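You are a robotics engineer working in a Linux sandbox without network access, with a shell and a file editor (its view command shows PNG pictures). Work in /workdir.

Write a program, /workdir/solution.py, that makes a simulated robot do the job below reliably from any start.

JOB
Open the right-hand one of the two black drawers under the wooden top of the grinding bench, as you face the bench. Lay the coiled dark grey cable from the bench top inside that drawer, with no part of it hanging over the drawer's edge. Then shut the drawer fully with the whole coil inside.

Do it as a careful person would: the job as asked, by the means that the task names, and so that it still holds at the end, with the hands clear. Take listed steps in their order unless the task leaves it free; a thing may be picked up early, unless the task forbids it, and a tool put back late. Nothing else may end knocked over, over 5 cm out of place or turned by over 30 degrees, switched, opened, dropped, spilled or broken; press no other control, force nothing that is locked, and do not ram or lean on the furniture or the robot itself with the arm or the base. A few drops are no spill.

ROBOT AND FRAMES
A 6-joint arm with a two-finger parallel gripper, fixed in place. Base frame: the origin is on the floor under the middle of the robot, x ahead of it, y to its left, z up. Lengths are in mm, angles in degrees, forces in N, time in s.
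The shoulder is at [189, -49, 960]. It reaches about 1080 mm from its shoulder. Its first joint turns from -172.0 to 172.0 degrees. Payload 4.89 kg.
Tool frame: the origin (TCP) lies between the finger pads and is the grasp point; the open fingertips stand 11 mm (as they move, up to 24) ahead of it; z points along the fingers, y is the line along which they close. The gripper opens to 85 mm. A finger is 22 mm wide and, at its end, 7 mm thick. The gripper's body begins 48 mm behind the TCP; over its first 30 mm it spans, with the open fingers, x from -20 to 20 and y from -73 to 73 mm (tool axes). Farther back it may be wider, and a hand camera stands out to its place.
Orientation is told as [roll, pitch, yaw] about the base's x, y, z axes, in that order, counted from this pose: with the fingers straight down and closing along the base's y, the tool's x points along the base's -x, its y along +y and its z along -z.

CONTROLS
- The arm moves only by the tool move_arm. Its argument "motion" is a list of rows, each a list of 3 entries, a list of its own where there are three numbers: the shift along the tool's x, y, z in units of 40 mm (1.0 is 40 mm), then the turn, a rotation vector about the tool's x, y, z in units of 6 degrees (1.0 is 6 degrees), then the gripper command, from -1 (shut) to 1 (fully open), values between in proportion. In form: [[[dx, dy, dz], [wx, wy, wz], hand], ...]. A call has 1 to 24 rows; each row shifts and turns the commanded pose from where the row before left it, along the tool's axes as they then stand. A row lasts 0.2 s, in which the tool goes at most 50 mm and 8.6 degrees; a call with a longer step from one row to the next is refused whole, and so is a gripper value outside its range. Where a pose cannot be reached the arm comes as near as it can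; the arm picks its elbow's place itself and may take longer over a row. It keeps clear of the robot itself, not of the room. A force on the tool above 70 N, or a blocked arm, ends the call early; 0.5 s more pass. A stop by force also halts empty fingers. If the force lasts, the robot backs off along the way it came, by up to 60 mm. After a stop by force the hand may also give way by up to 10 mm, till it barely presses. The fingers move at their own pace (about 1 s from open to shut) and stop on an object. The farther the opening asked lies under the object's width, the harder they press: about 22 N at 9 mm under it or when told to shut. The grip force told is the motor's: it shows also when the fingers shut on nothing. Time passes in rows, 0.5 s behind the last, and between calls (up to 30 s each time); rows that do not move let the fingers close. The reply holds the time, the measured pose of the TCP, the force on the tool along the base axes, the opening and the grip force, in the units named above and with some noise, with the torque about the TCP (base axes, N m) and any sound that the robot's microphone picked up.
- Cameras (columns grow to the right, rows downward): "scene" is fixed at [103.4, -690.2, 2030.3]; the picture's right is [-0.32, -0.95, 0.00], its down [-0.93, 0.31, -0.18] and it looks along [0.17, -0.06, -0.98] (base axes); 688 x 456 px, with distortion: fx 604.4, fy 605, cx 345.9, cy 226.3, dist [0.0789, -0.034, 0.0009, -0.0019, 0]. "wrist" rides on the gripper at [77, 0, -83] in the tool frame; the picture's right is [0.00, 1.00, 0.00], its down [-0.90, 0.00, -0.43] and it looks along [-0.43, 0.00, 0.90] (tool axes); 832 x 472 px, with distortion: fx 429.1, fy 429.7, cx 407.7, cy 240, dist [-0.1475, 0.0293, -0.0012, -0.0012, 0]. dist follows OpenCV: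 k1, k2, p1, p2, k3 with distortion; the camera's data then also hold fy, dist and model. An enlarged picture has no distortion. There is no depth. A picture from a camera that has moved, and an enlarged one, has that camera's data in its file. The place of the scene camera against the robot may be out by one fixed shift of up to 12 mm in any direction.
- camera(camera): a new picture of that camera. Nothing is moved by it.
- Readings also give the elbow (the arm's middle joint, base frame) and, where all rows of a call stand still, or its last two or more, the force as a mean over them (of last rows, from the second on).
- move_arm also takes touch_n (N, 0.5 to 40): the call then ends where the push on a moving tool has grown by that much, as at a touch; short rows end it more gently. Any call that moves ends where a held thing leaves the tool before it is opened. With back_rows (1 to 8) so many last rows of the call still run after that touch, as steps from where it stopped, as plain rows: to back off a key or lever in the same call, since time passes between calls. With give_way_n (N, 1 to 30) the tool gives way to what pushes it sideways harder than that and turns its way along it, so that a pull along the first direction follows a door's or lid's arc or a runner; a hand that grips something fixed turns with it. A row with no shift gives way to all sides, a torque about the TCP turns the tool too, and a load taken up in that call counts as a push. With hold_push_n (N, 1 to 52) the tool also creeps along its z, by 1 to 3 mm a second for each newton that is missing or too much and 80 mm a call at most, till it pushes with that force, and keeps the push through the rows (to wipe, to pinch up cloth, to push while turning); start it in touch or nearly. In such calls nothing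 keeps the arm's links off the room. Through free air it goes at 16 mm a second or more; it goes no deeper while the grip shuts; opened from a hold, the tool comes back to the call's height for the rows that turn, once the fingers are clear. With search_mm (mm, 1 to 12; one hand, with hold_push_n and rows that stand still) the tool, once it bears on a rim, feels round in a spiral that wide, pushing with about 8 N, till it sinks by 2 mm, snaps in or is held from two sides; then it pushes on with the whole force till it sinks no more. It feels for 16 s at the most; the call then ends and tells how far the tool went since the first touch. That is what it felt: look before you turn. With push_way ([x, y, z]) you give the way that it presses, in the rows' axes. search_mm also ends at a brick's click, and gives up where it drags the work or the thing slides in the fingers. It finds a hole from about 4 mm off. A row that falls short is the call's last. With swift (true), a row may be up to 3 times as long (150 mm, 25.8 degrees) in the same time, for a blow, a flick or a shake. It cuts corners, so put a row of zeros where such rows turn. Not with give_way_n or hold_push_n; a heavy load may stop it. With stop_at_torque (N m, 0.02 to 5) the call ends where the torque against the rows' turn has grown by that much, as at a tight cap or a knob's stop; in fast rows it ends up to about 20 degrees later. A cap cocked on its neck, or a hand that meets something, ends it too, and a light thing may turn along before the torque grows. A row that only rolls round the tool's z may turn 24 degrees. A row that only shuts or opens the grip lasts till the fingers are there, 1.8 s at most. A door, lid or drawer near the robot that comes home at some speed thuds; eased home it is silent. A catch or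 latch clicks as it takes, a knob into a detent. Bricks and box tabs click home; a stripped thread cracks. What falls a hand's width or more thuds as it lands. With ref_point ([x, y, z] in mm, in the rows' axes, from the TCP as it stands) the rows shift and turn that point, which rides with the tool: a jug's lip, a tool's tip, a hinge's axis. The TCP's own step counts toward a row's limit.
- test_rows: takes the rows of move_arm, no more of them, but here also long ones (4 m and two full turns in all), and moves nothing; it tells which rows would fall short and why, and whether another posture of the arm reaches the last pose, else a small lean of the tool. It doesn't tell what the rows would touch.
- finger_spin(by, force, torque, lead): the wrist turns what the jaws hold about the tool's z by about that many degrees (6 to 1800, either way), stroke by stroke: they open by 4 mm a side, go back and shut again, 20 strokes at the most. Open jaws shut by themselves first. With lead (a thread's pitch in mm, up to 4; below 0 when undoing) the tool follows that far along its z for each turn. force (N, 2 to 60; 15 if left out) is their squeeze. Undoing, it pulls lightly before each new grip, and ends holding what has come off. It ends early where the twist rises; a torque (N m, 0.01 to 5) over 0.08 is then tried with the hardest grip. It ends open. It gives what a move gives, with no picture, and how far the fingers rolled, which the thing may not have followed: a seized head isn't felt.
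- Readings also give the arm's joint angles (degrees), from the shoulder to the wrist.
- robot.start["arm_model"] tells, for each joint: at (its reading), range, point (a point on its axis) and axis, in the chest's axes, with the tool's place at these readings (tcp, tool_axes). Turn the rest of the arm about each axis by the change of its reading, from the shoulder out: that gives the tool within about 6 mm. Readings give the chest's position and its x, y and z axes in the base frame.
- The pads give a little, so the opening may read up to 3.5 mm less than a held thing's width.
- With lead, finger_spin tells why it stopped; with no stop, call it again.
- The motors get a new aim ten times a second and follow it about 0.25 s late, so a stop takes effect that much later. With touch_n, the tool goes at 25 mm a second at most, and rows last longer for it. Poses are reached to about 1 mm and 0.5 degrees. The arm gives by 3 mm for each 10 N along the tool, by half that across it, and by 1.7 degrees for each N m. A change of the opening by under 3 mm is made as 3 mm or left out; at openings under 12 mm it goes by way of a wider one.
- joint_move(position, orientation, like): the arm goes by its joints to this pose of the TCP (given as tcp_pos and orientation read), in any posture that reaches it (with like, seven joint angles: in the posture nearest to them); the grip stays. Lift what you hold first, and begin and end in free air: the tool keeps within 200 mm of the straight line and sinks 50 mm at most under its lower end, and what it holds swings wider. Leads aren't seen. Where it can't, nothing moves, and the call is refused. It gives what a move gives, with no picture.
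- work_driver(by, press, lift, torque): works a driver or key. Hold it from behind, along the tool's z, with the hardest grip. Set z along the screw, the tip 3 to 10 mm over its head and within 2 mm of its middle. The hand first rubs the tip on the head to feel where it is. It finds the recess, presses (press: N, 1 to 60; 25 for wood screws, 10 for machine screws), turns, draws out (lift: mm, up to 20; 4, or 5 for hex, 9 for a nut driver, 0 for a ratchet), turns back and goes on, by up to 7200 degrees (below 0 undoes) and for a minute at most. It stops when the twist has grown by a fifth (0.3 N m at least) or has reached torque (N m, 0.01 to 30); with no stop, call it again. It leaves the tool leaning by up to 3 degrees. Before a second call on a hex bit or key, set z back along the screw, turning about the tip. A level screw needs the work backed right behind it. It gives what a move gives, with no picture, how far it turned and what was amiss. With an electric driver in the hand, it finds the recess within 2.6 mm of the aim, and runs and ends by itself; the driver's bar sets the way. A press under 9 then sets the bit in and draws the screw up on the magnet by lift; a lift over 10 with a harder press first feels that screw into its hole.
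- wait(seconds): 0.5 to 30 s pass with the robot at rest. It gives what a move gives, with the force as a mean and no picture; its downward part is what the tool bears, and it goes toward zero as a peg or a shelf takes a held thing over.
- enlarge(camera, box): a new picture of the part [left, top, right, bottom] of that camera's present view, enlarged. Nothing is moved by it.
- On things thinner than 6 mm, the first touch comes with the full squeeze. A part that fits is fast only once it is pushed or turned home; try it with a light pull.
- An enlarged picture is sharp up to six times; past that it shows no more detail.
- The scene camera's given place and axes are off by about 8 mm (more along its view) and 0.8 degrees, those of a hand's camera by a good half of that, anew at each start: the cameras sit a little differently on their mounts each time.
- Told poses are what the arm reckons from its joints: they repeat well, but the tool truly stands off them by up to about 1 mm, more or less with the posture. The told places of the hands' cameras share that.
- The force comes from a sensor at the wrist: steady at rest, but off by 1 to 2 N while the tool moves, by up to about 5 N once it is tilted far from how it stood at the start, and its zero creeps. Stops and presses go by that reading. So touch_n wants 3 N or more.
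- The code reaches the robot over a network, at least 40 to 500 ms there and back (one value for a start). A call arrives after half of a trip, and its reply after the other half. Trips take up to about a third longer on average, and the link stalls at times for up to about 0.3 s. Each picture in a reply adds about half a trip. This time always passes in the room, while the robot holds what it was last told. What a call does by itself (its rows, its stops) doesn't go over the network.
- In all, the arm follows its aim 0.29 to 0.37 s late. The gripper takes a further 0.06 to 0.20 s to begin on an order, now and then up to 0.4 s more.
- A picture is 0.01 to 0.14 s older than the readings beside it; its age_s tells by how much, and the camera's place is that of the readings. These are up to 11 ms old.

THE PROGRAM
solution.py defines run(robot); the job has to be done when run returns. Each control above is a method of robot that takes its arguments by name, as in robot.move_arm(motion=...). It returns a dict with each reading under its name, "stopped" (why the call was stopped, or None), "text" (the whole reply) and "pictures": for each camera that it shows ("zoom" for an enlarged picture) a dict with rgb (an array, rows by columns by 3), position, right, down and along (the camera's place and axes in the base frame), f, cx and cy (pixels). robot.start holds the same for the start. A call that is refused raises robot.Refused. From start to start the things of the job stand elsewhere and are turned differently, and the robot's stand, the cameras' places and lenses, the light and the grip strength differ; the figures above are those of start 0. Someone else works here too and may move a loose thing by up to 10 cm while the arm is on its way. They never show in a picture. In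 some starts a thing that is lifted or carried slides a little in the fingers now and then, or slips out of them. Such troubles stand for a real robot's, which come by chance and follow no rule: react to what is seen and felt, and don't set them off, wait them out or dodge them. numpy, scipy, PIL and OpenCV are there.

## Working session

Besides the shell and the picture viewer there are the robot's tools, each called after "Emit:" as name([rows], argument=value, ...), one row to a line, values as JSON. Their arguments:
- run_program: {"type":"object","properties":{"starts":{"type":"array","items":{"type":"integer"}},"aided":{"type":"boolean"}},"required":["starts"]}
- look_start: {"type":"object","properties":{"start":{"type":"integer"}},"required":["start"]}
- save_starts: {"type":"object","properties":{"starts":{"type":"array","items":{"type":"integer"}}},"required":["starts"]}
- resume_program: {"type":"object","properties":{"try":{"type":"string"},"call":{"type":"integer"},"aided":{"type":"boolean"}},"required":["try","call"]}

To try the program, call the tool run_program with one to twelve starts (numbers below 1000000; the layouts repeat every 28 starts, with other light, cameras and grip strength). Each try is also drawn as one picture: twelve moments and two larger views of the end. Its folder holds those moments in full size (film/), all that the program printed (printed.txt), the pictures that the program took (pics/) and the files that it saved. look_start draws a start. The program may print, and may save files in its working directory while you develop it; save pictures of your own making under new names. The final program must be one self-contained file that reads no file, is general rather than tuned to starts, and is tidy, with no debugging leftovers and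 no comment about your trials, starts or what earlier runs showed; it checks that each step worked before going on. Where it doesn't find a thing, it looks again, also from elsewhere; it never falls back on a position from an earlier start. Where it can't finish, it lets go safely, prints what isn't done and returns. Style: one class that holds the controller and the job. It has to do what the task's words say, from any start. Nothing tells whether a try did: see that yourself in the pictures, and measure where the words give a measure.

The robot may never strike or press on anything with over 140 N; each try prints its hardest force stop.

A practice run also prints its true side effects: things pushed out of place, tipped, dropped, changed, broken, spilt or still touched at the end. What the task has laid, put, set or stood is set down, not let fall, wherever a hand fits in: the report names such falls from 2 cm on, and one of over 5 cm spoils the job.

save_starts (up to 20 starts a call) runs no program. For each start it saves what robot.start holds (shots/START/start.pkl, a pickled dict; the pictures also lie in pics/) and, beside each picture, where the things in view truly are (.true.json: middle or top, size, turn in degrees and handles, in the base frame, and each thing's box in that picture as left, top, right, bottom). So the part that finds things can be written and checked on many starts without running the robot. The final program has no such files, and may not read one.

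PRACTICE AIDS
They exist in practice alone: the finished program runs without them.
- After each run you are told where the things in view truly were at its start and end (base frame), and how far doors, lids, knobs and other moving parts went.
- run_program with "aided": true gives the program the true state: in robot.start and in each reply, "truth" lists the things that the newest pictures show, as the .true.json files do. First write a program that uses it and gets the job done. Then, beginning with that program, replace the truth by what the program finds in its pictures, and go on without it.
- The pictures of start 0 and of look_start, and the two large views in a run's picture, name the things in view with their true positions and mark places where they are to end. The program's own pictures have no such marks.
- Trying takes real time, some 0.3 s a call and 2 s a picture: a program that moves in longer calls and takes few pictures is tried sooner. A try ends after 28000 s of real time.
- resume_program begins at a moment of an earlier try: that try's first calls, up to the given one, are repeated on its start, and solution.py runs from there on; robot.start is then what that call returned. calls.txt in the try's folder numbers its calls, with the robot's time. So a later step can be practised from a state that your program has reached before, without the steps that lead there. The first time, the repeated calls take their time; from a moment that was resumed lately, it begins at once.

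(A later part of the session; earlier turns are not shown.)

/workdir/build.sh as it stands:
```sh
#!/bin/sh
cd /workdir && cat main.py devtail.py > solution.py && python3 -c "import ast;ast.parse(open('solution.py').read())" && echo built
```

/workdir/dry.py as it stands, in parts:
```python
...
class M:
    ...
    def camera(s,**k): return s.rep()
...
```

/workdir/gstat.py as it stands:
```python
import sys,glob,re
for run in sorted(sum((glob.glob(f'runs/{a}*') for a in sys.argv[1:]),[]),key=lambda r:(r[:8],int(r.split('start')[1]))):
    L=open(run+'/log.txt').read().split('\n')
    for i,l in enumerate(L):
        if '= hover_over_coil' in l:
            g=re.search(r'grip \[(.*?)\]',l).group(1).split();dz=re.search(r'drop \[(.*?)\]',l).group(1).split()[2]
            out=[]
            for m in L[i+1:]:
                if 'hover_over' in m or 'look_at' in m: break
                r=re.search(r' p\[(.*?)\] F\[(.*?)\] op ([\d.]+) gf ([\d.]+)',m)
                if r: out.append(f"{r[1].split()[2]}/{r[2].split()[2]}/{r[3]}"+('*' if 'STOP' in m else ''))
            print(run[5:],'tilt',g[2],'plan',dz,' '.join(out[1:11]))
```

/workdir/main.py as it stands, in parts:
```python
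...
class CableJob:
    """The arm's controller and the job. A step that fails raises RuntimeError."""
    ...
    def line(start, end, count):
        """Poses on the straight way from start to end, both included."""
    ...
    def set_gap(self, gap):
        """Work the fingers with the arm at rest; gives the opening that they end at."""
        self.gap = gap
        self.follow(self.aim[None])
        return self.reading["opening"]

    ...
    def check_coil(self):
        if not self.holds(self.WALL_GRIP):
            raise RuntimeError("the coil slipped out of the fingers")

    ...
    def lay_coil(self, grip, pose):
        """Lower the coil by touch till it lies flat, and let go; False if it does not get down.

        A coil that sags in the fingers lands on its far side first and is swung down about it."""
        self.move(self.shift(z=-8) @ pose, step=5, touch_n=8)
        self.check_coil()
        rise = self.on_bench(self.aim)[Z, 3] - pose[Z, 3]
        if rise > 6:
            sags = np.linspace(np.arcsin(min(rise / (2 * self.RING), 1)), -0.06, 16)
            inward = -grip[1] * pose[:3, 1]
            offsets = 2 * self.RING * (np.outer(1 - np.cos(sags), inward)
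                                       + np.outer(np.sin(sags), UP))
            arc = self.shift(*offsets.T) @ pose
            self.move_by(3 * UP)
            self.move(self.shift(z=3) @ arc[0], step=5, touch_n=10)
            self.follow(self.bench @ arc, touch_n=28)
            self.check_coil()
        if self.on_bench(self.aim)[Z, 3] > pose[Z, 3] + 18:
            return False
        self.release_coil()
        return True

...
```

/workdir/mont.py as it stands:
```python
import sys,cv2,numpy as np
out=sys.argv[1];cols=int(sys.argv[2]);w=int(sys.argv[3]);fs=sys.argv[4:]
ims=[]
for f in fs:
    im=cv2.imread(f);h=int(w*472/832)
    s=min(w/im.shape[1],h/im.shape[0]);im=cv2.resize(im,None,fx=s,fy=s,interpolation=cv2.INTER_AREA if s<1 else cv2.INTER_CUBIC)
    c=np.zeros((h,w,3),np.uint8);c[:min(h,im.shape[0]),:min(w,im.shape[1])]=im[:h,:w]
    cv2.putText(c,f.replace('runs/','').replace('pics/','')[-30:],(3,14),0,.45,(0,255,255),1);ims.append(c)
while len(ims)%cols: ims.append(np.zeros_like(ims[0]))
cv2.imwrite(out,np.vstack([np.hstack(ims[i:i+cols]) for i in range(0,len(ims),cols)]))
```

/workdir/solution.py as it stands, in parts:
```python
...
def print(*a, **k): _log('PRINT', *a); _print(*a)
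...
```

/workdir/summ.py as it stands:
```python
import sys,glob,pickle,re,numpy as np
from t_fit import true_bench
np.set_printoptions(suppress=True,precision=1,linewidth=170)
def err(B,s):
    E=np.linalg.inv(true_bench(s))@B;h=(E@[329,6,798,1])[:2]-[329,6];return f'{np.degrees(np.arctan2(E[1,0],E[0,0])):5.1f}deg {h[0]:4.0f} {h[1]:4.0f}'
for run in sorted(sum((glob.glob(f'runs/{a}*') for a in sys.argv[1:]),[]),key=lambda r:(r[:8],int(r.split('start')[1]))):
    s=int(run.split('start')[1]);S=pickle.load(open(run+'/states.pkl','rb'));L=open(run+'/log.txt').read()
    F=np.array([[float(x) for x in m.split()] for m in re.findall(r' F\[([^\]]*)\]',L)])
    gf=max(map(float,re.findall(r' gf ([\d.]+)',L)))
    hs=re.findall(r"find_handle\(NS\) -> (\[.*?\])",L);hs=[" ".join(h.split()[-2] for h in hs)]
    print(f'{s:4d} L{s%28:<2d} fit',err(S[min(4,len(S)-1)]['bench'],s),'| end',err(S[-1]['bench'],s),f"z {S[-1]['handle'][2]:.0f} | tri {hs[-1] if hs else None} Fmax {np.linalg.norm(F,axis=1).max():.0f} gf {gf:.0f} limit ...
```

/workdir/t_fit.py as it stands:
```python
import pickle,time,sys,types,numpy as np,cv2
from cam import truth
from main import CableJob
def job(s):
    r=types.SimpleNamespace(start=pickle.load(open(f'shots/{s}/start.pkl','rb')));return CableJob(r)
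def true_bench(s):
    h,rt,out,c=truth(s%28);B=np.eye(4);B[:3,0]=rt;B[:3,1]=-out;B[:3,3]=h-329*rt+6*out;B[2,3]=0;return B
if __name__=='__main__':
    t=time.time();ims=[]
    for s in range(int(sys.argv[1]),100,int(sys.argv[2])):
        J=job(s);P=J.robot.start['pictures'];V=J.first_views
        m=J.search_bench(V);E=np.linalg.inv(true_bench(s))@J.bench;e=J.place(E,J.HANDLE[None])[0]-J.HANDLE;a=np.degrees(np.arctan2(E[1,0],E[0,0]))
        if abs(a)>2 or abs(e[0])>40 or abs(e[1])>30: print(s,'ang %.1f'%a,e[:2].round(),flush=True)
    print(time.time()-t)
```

Emit:
run_program(starts=[48,104,114,118,120,122,124,125,127,129,135,136])

```text
start 48: the program ran to its end; ended at 155 s after 64 calls; force stops 0; side effects: none; picture: runs/021_start48/film.png
truly, at the start (base frame, mm): right grinding bench drawer middle [719.0, 396.0, 778.0], slid to 0.0 (shut 0.0, open 415.0); coiled grey lead middle [875.0, 596.0, 911.0], turned 70.0 degrees
truly, at the end (base frame, mm): right grinding bench drawer middle [719.0, 396.0, 778.0], slid to 0.0 (shut 0.0, open 415.0); cordless drill middle [888.0, 316.0, 1011.0], turned 155.0 degrees
truly, parts that move: right grinding bench drawer slides from 0 (shut) to 415 (open) mm: 0 at the start, 0 to 288.4 on the way, 0 at the end
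The coil lies in the right-hand drawer, and the drawer is shut.

start 104: the program ran to its end; ended at 165 s after 64 calls; force stops 0; side effects: none; picture: runs/021_start104/film.png
truly, at the start (base frame, mm): right grinding bench drawer middle [719.0, 396.0, 778.0], slid to 0.0 (shut 0.0, open 415.0); coiled grey lead middle [875.0, 596.0, 911.0], turned 70.0 degrees
truly, at the end (base frame, mm): right grinding bench drawer middle [719.0, 396.0, 778.0], slid to -0.0 (shut 0.0, open 415.0); cordless drill middle [888.0, 316.0, 1011.0], turned 155.0 degrees
truly, parts that move: right grinding bench drawer slides from 0 (shut) to 415 (open) mm: 0 at the start, 0 to 286.9 on the way, -0 at the end
The coil lies in the right-hand drawer, and the drawer is shut.

start 114: the program ran to its end; ended at 157 s after 67 calls; force stops 0; side effects: none; picture: runs/021_start114/film.png
truly, at the start (base frame, mm): right grinding bench drawer middle [578.0, 678.0, 778.0], slid to 0.0 (shut 0.0, open 415.0); coiled grey lead middle [575.0, 812.0, 911.0], turned -170.0 degrees
truly, at the end (base frame, mm): right grinding bench drawer middle [578.0, 678.0, 778.0], slid to 0.0 (shut 0.0, open 415.0); masking tape middle [379.0, 874.0, 912.0], turned 135.0 degrees
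truly, parts that move: right grinding bench drawer slides from 0 (shut) to 415 (open) mm: 0 at the start, 0 to 287.4 on the way, 0 at the end
The coil lies in the right-hand drawer, and the drawer is shut.

start 118: the program ran to its end; ended at 153 s after 69 calls; force stops 0; side effects: none; picture: runs/021_start118/film.png
truly, at the start (base frame, mm): right grinding bench drawer middle [129.0, 888.0, 778.0], slid to 0.0 (shut 0.0, open 415.0); coiled grey lead middle [82.0, 963.0, 911.0], turned 126.0 degrees
truly, at the end (base frame, mm): right grinding bench drawer middle [129.0, 888.0, 778.0], slid to 0.0 (shut 0.0, open 415.0); masking tape middle [-150.0, 821.0, 912.0], turned 180.0 degrees; cordless drill middle [305.0, 951.0, 1011.0], turned -160.0 degrees
truly, parts that move: right grinding bench drawer slides from 0 (shut) to 415 (open) mm: 0 at the start, 0 to 287.5 on the way, 0 at the end
The coil lies in the right-hand drawer, and the drawer is shut.

start 120: the program ran to its end; ended at 162 s after 66 calls; force stops 0; side effects: none; picture: runs/021_start120/film.png
truly, at the start (base frame, mm): right grinding bench drawer middle [889.0, -229.0, 778.0], slid to 0.0 (shut 0.0, open 415.0); coiled grey lead middle [977.0, -139.0, 911.0], turned -35.0 degrees
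truly, at the end (base frame, mm): right grinding bench drawer middle [889.0, -229.0, 778.0], slid to 0.0 (shut 0.0, open 415.0)
truly, parts that move: right grinding bench drawer slides from 0 (shut) to 415 (open) mm: 0 at the start, 0 to 285.8 on the way, 0 at the end
The coil lies in the right-hand drawer, and the drawer is shut.

start 122: the program ran to its end; ended at 180 s after 78 calls; force stops 0; side effects: none; picture: runs/021_start122/film.png
truly, at the start (base frame, mm): right grinding bench drawer middle [431.0, -896.0, 778.0], slid to 0.0 (shut 0.0, open 415.0); coiled grey lead middle [605.0, -781.0, 911.0], turned 35.0 degrees
truly, at the end (base frame, mm): right grinding bench drawer middle [431.0, -896.0, 778.0], slid to 0.0 (shut 0.0, open 415.0); masking tape middle [546.0, -617.0, 912.0], turned 45.0 degrees
truly, parts that move: right grinding bench drawer slides from 0 (shut) to 415 (open) mm: 0 at the start, 0 to 287.3 on the way, 0 at the end
The coil lies in the right-hand drawer, and the drawer is shut.

start 124: the program ran to its end; ended at 194 s after 84 calls; force stops 0; side effects: none; picture: runs/021_start124/film.png
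truly, at the start (base frame, mm): right grinding bench drawer middle [608.0, -578.0, 778.0], slid to 0.0 (shut 0.0, open 415.0); coiled grey lead middle [730.0, -627.0, 911.0], turned -105.0 degrees
truly, at the end (base frame, mm): right grinding bench drawer middle [608.0, -578.0, 778.0], slid to 0.0 (shut 0.0, open 415.0)
truly, parts that move: right grinding bench drawer slides from 0 (shut) to 415 (open) mm: 0 at the start, 0 to 289.9 on the way, 0 at the end
The coil lies in the right-hand drawer, and the drawer is shut.

start 125: the program ran to its end; ended at 187 s after 73 calls; force stops 0; side effects: none; picture: runs/021_start125/film.png
truly, at the start (base frame, mm): right grinding bench drawer middle [466.0, -932.0, 778.0], slid to 0.0 (shut 0.0, open 415.0); coiled grey lead middle [590.0, -826.0, 911.0], turned 100.0 degrees
truly, at the end (base frame, mm): right grinding bench drawer middle [466.0, -932.0, 778.0], slid to 0.0 (shut 0.0, open 415.0)
truly, parts that move: right grinding bench drawer slides from 0 (shut) to 415 (open) mm: 0 at the start, 0 to 286.7 on the way, 0 at the end
The coil lies in the right-hand drawer, and the drawer is shut.

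start 127: the program ran to its end; ended at 193 s after 80 calls; force stops 0; side effects: none; picture: runs/021_start127/film.png
truly, at the start (base frame, mm): right grinding bench drawer middle [678.0, -507.0, 778.0], slid to 0.0 (shut 0.0, open 415.0); coiled grey lead middle [813.0, -491.0, 911.0], turned -2.0 degrees
truly, at the end (base frame, mm): right grinding bench drawer middle [678.0, -507.0, 778.0], slid to 0.0 (shut 0.0, open 415.0); cordless drill middle [599.0, -676.0, 1011.0], turned 65.0 degrees
truly, parts that move: right grinding bench drawer slides from 0 (shut) to 415 (open) mm: 0 at the start, 0 to 286.6 on the way, 0 at the end
The coil lies in the right-hand drawer, and the drawer is shut.

start 129: the program ran to its end; ended at 152 s after 62 calls; force stops 0; side effects: none; picture: runs/021_start129/film.png
truly, at the start (base frame, mm): right grinding bench drawer middle [379.0, 938.0, 778.0], slid to 0.0 (shut 0.0, open 415.0); coiled grey lead middle [219.0, 882.0, 911.0], turned 30.0 degrees
truly, at the end (base frame, mm): right grinding bench drawer middle [379.0, 938.0, 778.0], slid to 0.0 (shut 0.0, open 415.0)
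truly, parts that move: right grinding bench drawer slides from 0 (shut) to 415 (open) mm: 0 at the start, 0 to 288.2 on the way, 0 at the end
The coil lies in the right-hand drawer, and the drawer is shut.

start 135: the program ran to its end; ended at 152 s after 64 calls; force stops 0; side effects: none; picture: runs/021_start135/film.png
truly, at the start (base frame, mm): right grinding bench drawer middle [838.0, -179.0, 778.0], slid to 0.0 (shut 0.0, open 415.0); coiled grey lead middle [1044.0, -107.0, 911.0], turned 148.0 degrees; masking tape middle [957.0, 100.0, 912.0], turned 90.0 degrees
truly, at the end (base frame, mm): right grinding bench drawer middle [838.0, -179.0, 778.0], slid to -0.0 (shut 0.0, open 415.0); cordless drill middle [902.0, -354.0, 1011.0], turned 110.0 degrees
truly, parts that move: right grinding bench drawer slides from 0 (shut) to 415 (open) mm: 0 at the start, 0 to 287.5 on the way, -0 at the end
The coil lies in the right-hand drawer, and the drawer is shut.

start 136: the program ran to its end; ended at 147 s after 68 calls; force stops 0; side effects: none; picture: runs/021_start136/film.png
truly, at the start (base frame, mm): right grinding bench drawer middle [537.0, -861.0, 778.0], slid to 0.0 (shut 0.0, open 415.0); coiled grey lead middle [580.0, -802.0, 911.0], turned 89.0 degrees
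truly, at the end (base frame, mm): right grinding bench drawer middle [537.0, -861.0, 778.0], slid to 0.0 (shut 0.0, open 415.0); cordless drill middle [458.0, -1029.0, 1011.0], turned 65.0 degrees
truly, parts that move: right grinding bench drawer slides from 0 (shut) to 415 (open) mm: 0 at the start, 0 to 286.3 on the way, 0 at the end
The coil lies in the right-hand drawer, and the drawer is shut.
```

```bash
cd /workdir; cat > last.py <<'E'
"""montage: for each run, the picture that showed the coil in the drawer, and the last picture"""
import sys,glob,re,subprocess
fs=[]
for run in sorted(sum((glob.glob(f'runs/{a}*') for a in sys.argv[1:]),[]),key=lambda r:(r[:8],int(r.split('start')[1]))):
    p=sorted(glob.glob(run+'/pics/*_wrist.png'));fs+=p[-2:]
subprocess.run(['python3','mont.py','viz/a.png','4','415']+fs)
E
python3 last.py 021; python3 summ.py 021 | cut -d'|' -f2-; python3 gstat.py 021
```

```text
 end   0.6deg    2    1 z 798 | tri 798. 2.5 2. Fmax 10 gf 38 limit 0 exc 0
 end  -0.1deg    0    1 z 798 | tri 798. 2.5 3. Fmax 10 gf 37 limit 0 exc 0
 end  -0.3deg   -1    2 z 798 | tri 798. 1.5 2. Fmax 7 gf 25 limit 0 exc 0
 end   0.2deg    2    1 z 797 | tri 798. 1. 1. Fmax 9 gf 26 limit 0 exc 0
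 end  -0.1deg   -1    2 z 798 | tri 798. 1.5 1.5 Fmax 8 gf 34 limit 0 exc 0
 end   0.1deg    2    2 z 797 | tri 798. 2.5 2.5 Fmax 7 gf 26 limit 0 exc 0
 end   0.7deg   -1   -1 z 798 | tri 798. 1.5 1.5 Fmax 9 gf 23 limit 0 exc 0
 end  -0.2deg   -3    1 z 798 | tri 798. -0.5 -1. Fmax 7 gf 22 limit 0 exc 0
 end   0.3deg    1    1 z 798 | tri 798. -0.5 -0.5 Fmax 12 gf 43 limit 0 exc 0
 end  -0.2deg    1    1 z 799 | tri 798. 1. 799. Fmax 14 gf 38 limit 0 exc 0
 end   0.3deg   -1    1 z 798 | tri 798. 5. 4. Fmax 10 gf 22 limit 0 exc 0
 end  -0.6deg   -0    2 z 798 | tri 798. 1. 1.5 Fmax 9 gf 37 limit 0 exc 0
021_start48 tilt 32. plan 774. 923.6/0.4/52.0* 929.2/-0.3/52.0 929.1/0.8/26.5 996.5/-3.7/26.5 1000.3/-2.9/26.5 899.2/-2.9/26.5 780.7/-2.9/26.5 776.6/-1.3/26.5* 776.8/0.4/41.5 1000.8/-0.4/41.5
021_start104 tilt 32. plan 774.2 922.9/0.6/52.4* 928.6/-1.1/52.0 928.9/-1./26.4 996.7/-5.5/26.4 999.8/-4.1/26.4 899.7/-4.1/26.4 781.3/-3.4/26.4 776.2/-2.7/26.4* 776.2/-0.6/41.6 999.8/-1.1/41.6
021_start114 tilt 24. plan 774.1 923.2/1.3/52.5* 928.5/0.2/52.5 928.6/0.2/22.4 997.5/-3./22.4 1000./-3.6/22.4 899.3/-3.4/22.4 781.6/-3.5/22.4 775.5/-3.7/22.0* 775.5/-1.2/41.6 1000./-0.7/41.6
021_start118 tilt 16. plan 774.5 921.9/1.9/52.4* 927./0.5/52.4 926.9/2.3/27.6 997.1/-2.6/27.2 999.7/-3./27.2 899.4/-3.5/27.2 781.8/-2.7/27.2 775.4/-2.7/27.2* 775.4/0.5/42.4 1000.2/-0.2/42.4
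021_start120 tilt 0. plan 773.4 920.8/1.2/52.4* 925.8/-0.4/52.4 926.4/1.2/24.4 995.1/-4.3/23.5 998.4/-3.1/23.5 897.3/-3.3/23.5 779.7/-3.3/23.5 774./-2.9/23.2* 773.8/0.1/41.7 1000.5/-0.2/41.7
021_start122 tilt 16. plan 774.1 922.6/0.9/51.9* 927.3/-0.4/51.9 927.7/-0.4/26.5 996.2/-3.8/26.1 999.5/-3.4/26.1 899./-3.5/26.1 781.2/-3.1/26.1 774.9/-1.7/26.1* 774.9/0.1/41.7 1000./-0.4/41.7
021_start124 tilt 16. plan 775. 923./1.8/52.0* 928.1/0.9/52.0 928.2/0.9/21.6 997.6/-2.8/21.6 1000.1/-3./21.6 900.5/-2.6/21.6 782.6/-2.6/21.6 775.1/-1.4/21.6* 775.2/0.5/42.0 1000./0.6/42.0
021_start125 tilt 24. plan 775.2 923.2/0.6/52.4* 928.3/-0.3/52.4 928.7/0.6/22.1 997.2/-3.9/22.1 999.4/-3.7/21.6 899.9/-3.3/21.6 783.5/0.1/21.6 776./-1.6/21.6* 776.3/-0.3/42.3 999.9/-1./42.3
021_start127 tilt 8. plan 775.1 921.8/0.9/52.4* 927./0.2/52.4 927.3/0.1/26.5 995.8/-3.5/26.5 999.8/-3.3/26.5 899.9/-3./26.5 781.2/-3.4/26.5 774.4/-2.3/26.5* 774.4/0./41.6 999.7/-0.7/41.6
021_start129 tilt 0. plan 772.6 920.9/1.3/51.7* 926.1/0.1/51.7 926.1/-0.3/26.5 994./-3.5/26.5 999.3/-3.1/25.9 896.3/-2.9/25.9 778.8/-3.1/25.9 773.1/-2./25.9* 773.1/0.4/42.5 999.8/-0.1/42.5
021_start135 tilt 24. plan 774.9 923.1/1.2/52.4* 928.3/0.1/52.4 928.7/-0.1/21.7 996.8/-4./21.7 1001.2/-3.4/21.7 901.7/-2.3/21.7 783.5/-2.6/21.7 775.8/-1.4/21.7* 776./1.3/42.2 999.9/0.3/42.2
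021_start136 tilt 16. plan 774. 922.8/-0.6/52.0* 927.8/-1.6/52.0 928.2/-0.5/26.4 996.4/-5.8/26.4 999.6/-3.1/26.4 898.8/-2.7/26.4 781.1/-2.9/26.4 775.1/-2.1/26.4* 775.1/0.7/42.0 1000./0.8/42.0
```

View /workdir/viz/a.png

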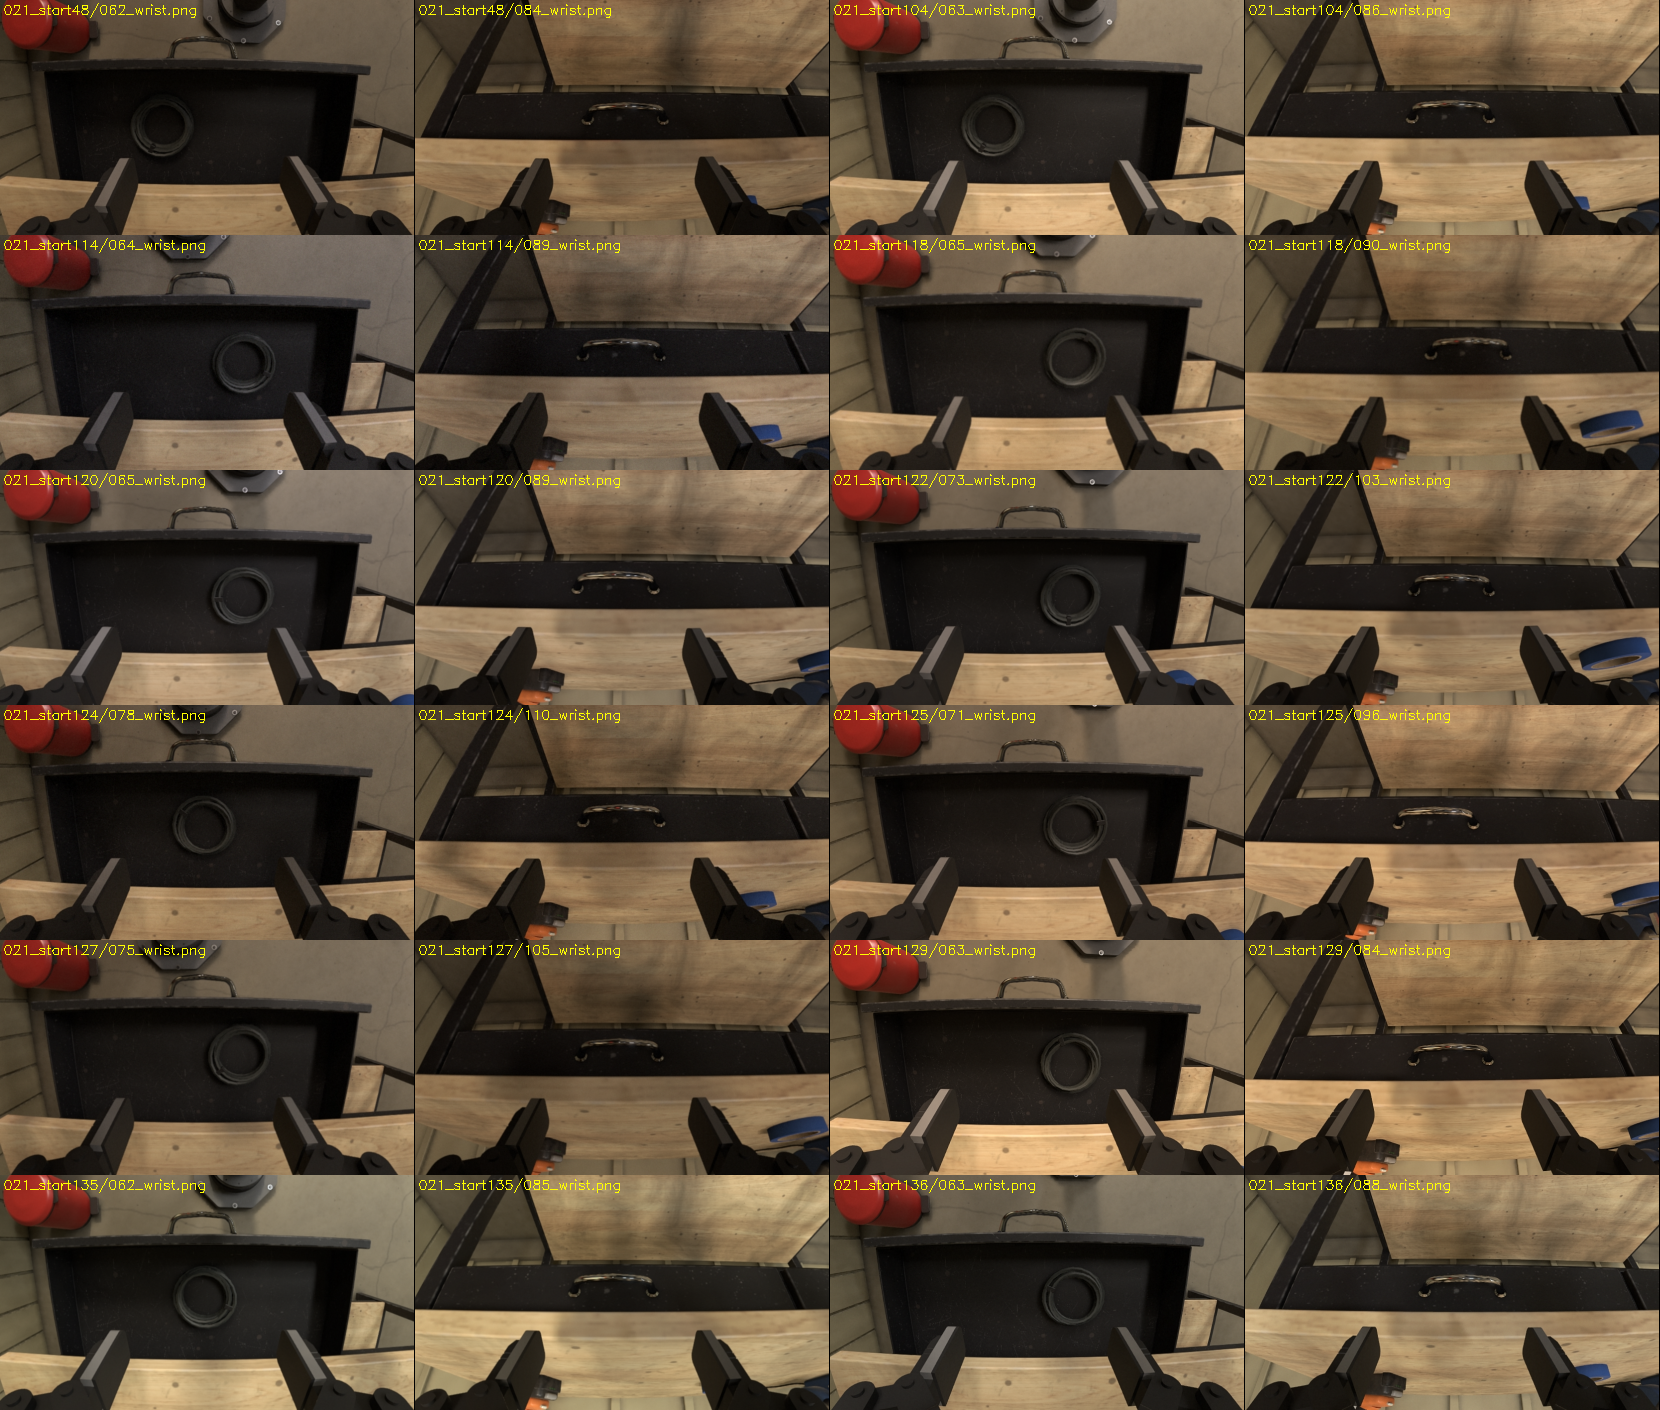

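```bash
cd /workdir; sed -i 's/self.move(self.shift(z=-8) @ pose, step=5, touch_n=8)/self.move(self.shift(z=-8) @ pose, step=6, touch_n=8)/' main.py; cat > fault.py <<'E'

_carry = CableJob.carry_coil
_done = []
def _faulty(self, *poses):
    if _done: return _carry(self, *poses)
    _done.append(1)
    mode = MODES[int(np.asarray(self.robot.start['pictures']['scene']['rgb'], int).sum()) % len(MODES)]
    print('FAULT', mode)
    high, over, above = poses
    _carry(self, high)
    if mode == 'top': _carry(self, self.line(high, over, 6)[1])
    if mode == 'edge':
        way = self.line(high, over, 60); _carry(self, way[np.abs(way[:, 1, 3] + 5).argmin()])
    if mode in ('drawer', 'sag'): _carry(self, over)
    if mode.startswith('sag'):
        for under in (3, 1.5):
            self.set_gap(self.reading['opening'] - under); self.set_gap(0)
            t = self.robot.camera(camera='wrist').get('truth'); print([(x['centre'], x.get('tilt')) for x in t if 'lead' in x['name']])
            if any(x.get('tilt', 0) > 20 for x in t if 'lead' in x['name']): break
    else:
        self.set_gap(50); self.set_gap(0)
    self.check_coil()
    _carry(self, over, above)
CableJob.carry_coil = _faulty
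E
./build.sh; (echo "MODES=['top','edge','drawer','sag','sag']"; cat fault.py) >> solution.py
```

```text
built
```

Emit:
run_program(starts=[0,1,2,3,4,5,6,8,11,16], aided=true)

```text
start 0: the program ran to its end; ended at 179 s after 80 calls; force stops 0; side effects: none; picture: runs/022_start0/film.png
truly, at the start (base frame, mm): right grinding bench drawer middle [431.0, -967.0, 778.0], slid to 0.0 (shut 0.0, open 415.0); coiled grey lead middle [399.0, -870.0, 911.0], turned -107.0 degrees
truly, at the end (base frame, mm): right grinding bench drawer middle [431.0, -967.0, 778.0], slid to 0.0 (shut 0.0, open 415.0); masking tape middle [578.0, -719.0, 912.0], turned 45.0 degrees
truly, parts that move: right grinding bench drawer slides from 0 (shut) to 415 (open) mm: 0 at the start, 0 to 289.8 on the way, 0 at the end
FAULT sag
[([233.0, -695.0, 758.0], 180)]
Trouble while trying to lay the coil in it: the coil slipped out of the fingers.
The coil lies in the right-hand drawer, and the drawer is shut.

start 1: the program ran to its end; ended at 181 s after 80 calls; force stops 0; side effects: none; picture: runs/022_start1/film.png
truly, at the start (base frame, mm): right grinding bench drawer middle [829.0, 488.0, 778.0], slid to 0.0 (shut 0.0, open 415.0); coiled grey lead middle [675.0, 710.0, 911.0], turned 40.0 degrees
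truly, at the end (base frame, mm): right grinding bench drawer middle [829.0, 488.0, 778.0], slid to 0.0 (shut 0.0, open 415.0)
truly, parts that move: right grinding bench drawer slides from 0 (shut) to 415 (open) mm: 0 at the start, 0 to 287.9 on the way, 0 at the end
FAULT sag
[([739.0, 204.0, 981.0], 0)]
[([768.0, 163.0, 758.0], 180)]
Trouble while trying to lay the coil in it: the coil slipped out of the fingers.
The coil lies in the right-hand drawer, and the drawer is shut.

start 2: the program ran to its end; ended at 163 s after 66 calls; force stops 0; side effects: none; picture: runs/022_start2/film.png
truly, at the start (base frame, mm): right grinding bench drawer middle [578.0, 678.0, 778.0], slid to 0.0 (shut 0.0, open 415.0); coiled grey lead middle [575.0, 812.0, 911.0], turned -170.0 degrees
truly, at the end (base frame, mm): right grinding bench drawer middle [578.0, 678.0, 778.0], slid to 0.0 (shut 0.0, open 415.0); coiled grey lead middle [406.0, 642.0, 911.0], turned 140.0 degrees; masking tape middle [379.0, 874.0, 912.0], turned 135.0 degrees; cordless drill middle [746.0, 599.0, 1011.0], turned 155.0 degrees
truly, parts that move: right grinding bench drawer slides from 0 (shut) to 415 (open) mm: 0 at the start, 0 to 285.6 on the way, 0 at the end
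FAULT edge
Trouble while trying to lay the coil in it: the coil slipped out of the fingers.
The coil lies in the right-hand drawer, and the drawer is shut.

start 3: the program ran to its end; ended at 180 s after 87 calls; force stops 0; side effects: none; picture: runs/022_start3/film.png
truly, at the start (base frame, mm): right grinding bench drawer middle [888.0, -329.0, 778.0], slid to 0.0 (shut 0.0, open 415.0); coiled grey lead middle [992.0, -191.0, 911.0], turned 143.0 degrees
truly, at the end (base frame, mm): right grinding bench drawer middle [888.0, -329.0, 778.0], slid to 0.0 (shut 0.0, open 415.0); cordless drill middle [952.0, -504.0, 1011.0], turned 110.0 degrees
truly, parts that move: right grinding bench drawer slides from 0 (shut) to 415 (open) mm: 0 at the start, 0 to 287.8 on the way, 0 at the end
FAULT top
Trouble while trying to lay the coil in it: the coil slipped out of the fingers.
The coil lies in the right-hand drawer, and the drawer is shut.

start 4: the program ran to its end; ended at 176 s after 87 calls; force stops 0; side effects: none; picture: runs/022_start4/film.png
truly, at the start (base frame, mm): right grinding bench drawer middle [229.0, 988.0, 778.0], slid to 0.0 (shut 0.0, open 415.0); coiled grey lead middle [57.0, 867.0, 911.0], turned -48.0 degrees
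truly, at the end (base frame, mm): right grinding bench drawer middle [229.0, 988.0, 778.0], slid to -0.0 (shut 0.0, open 415.0); cordless drill middle [404.0, 1052.0, 1011.0], turned -160.0 degrees
truly, parts that move: right grinding bench drawer slides from 0 (shut) to 415 (open) mm: 0 at the start, 0 to 286.3 on the way, -0 at the end
FAULT sag
[([146.0, 676.0, 978.0], 5)]
[([100.0, 676.0, 758.0], 180)]
Trouble while trying to lay the coil in it: the coil slipped out of the fingers.
The coil lies in the right-hand drawer, and the drawer is shut.

start 5: the program ran to its end; ended at 188 s after 87 calls; force stops 0; side effects: none; picture: runs/022_start5/film.png
truly, at the start (base frame, mm): right grinding bench drawer middle [171.0, -988.0, 778.0], slid to 0.0 (shut 0.0, open 415.0); coiled grey lead middle [220.0, -911.0, 911.0], turned 94.0 degrees
truly, at the end (base frame, mm): right grinding bench drawer middle [171.0, -988.0, 778.0], slid to 0.0 (shut 0.0, open 415.0); masking tape middle [420.0, -950.0, 912.0], turned 0.0 degrees
truly, parts that move: right grinding bench drawer slides from 0 (shut) to 415 (open) mm: 0 at the start, 0 to 287.5 on the way, 0 at the end
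FAULT edge
Trouble while trying to lay the coil in it: the coil slipped out of the fingers.
The coil lies in the right-hand drawer, and the drawer is shut.

start 6: the program ran to its end; ended at 165 s after 74 calls; force stops 0; side effects: none; picture: runs/022_start6/film.png
truly, at the start (base frame, mm): right grinding bench drawer middle [129.0, 888.0, 778.0], slid to 0.0 (shut 0.0, open 415.0); coiled grey lead middle [82.0, 963.0, 911.0], turned 126.0 degrees
truly, at the end (base frame, mm): right grinding bench drawer middle [129.0, 888.0, 778.0], slid to -0.0 (shut 0.0, open 415.0); masking tape middle [-150.0, 821.0, 912.0], turned 180.0 degrees; cordless drill middle [305.0, 951.0, 1011.0], turned -160.0 degrees
truly, parts that move: right grinding bench drawer slides from 0 (shut) to 415 (open) mm: 0 at the start, 0 to 285.4 on the way, -0 at the end
FAULT sag
[([58.0, 589.0, 933.0], 52)]
The coil lies in the right-hand drawer, and the drawer is shut.

start 8: the program ran to its end; ended at 170 s after 72 calls; force stops 0; side effects: none; picture: runs/022_start8/film.png
truly, at the start (base frame, mm): right grinding bench drawer middle [888.0, -229.0, 778.0], slid to 0.0 (shut 0.0, open 415.0); coiled grey lead middle [977.0, -139.0, 911.0], turned -35.0 degrees
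truly, at the end (base frame, mm): right grinding bench drawer middle [888.0, -229.0, 778.0], slid to 0.0 (shut 0.0, open 415.0); cordless drill middle [952.0, -404.0, 1011.0], turned 110.0 degrees
truly, parts that move: right grinding bench drawer slides from 0 (shut) to 415 (open) mm: 0 at the start, 0 to 286.6 on the way, 0 at the end
FAULT sag
[([601.0, -126.0, 944.0], 38)]
The coil lies in the right-hand drawer, and the drawer is shut.

start 11: the program ran to its end; ended at 194 s after 85 calls; force stops 0; side effects: none; picture: runs/022_start11/film.png
truly, at the start (base frame, mm): right grinding bench drawer middle [790.0, 325.0, 778.0], slid to 0.0 (shut 0.0, open 415.0); coiled grey lead middle [834.0, 443.0, 911.0], turned -117.0 degrees; masking tape middle [603.0, 457.0, 912.0], turned 135.0 degrees; cordless drill middle [959.0, 246.0, 1011.0], turned 155.0 degrees
truly, at the end (base frame, mm): right grinding bench drawer middle [790.0, 325.0, 778.0], slid to 0.0 (shut 0.0, open 415.0); masking tape middle [603.0, 457.0, 912.0], turned 135.0 degrees
truly, parts that move: right grinding bench drawer slides from 0 (shut) to 415 (open) mm: 0 at the start, 0 to 286.4 on the way, 0 at the end
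FAULT top
Trouble while trying to lay the coil in it: the coil slipped out of the fingers.
The coil lies in the right-hand drawer, and the drawer is shut.

start 16: the program ran to its end; ended at 186 s after 85 calls; force stops 0; side effects: none; picture: runs/022_start16/film.png
truly, at the start (base frame, mm): right grinding bench drawer middle [829.0, 788.0, 778.0], slid to 0.0 (shut 0.0, open 415.0); coiled grey lead middle [534.0, 927.0, 911.0], turned 99.0 degrees
truly, at the end (base frame, mm): right grinding bench drawer middle [829.0, 788.0, 778.0], slid to 0.0 (shut 0.0, open 415.0); cordless drill middle [1004.0, 852.0, 1011.0], turned -160.0 degrees
truly, parts that move: right grinding bench drawer slides from 0 (shut) to 415 (open) mm: 0 at the start, 0 to 288.5 on the way, 0 at the end
FAULT edge
Trouble while trying to lay the coil in it: the coil slipped out of the fingers.
The coil lies in the right-hand drawer, and the drawer is shut.
```

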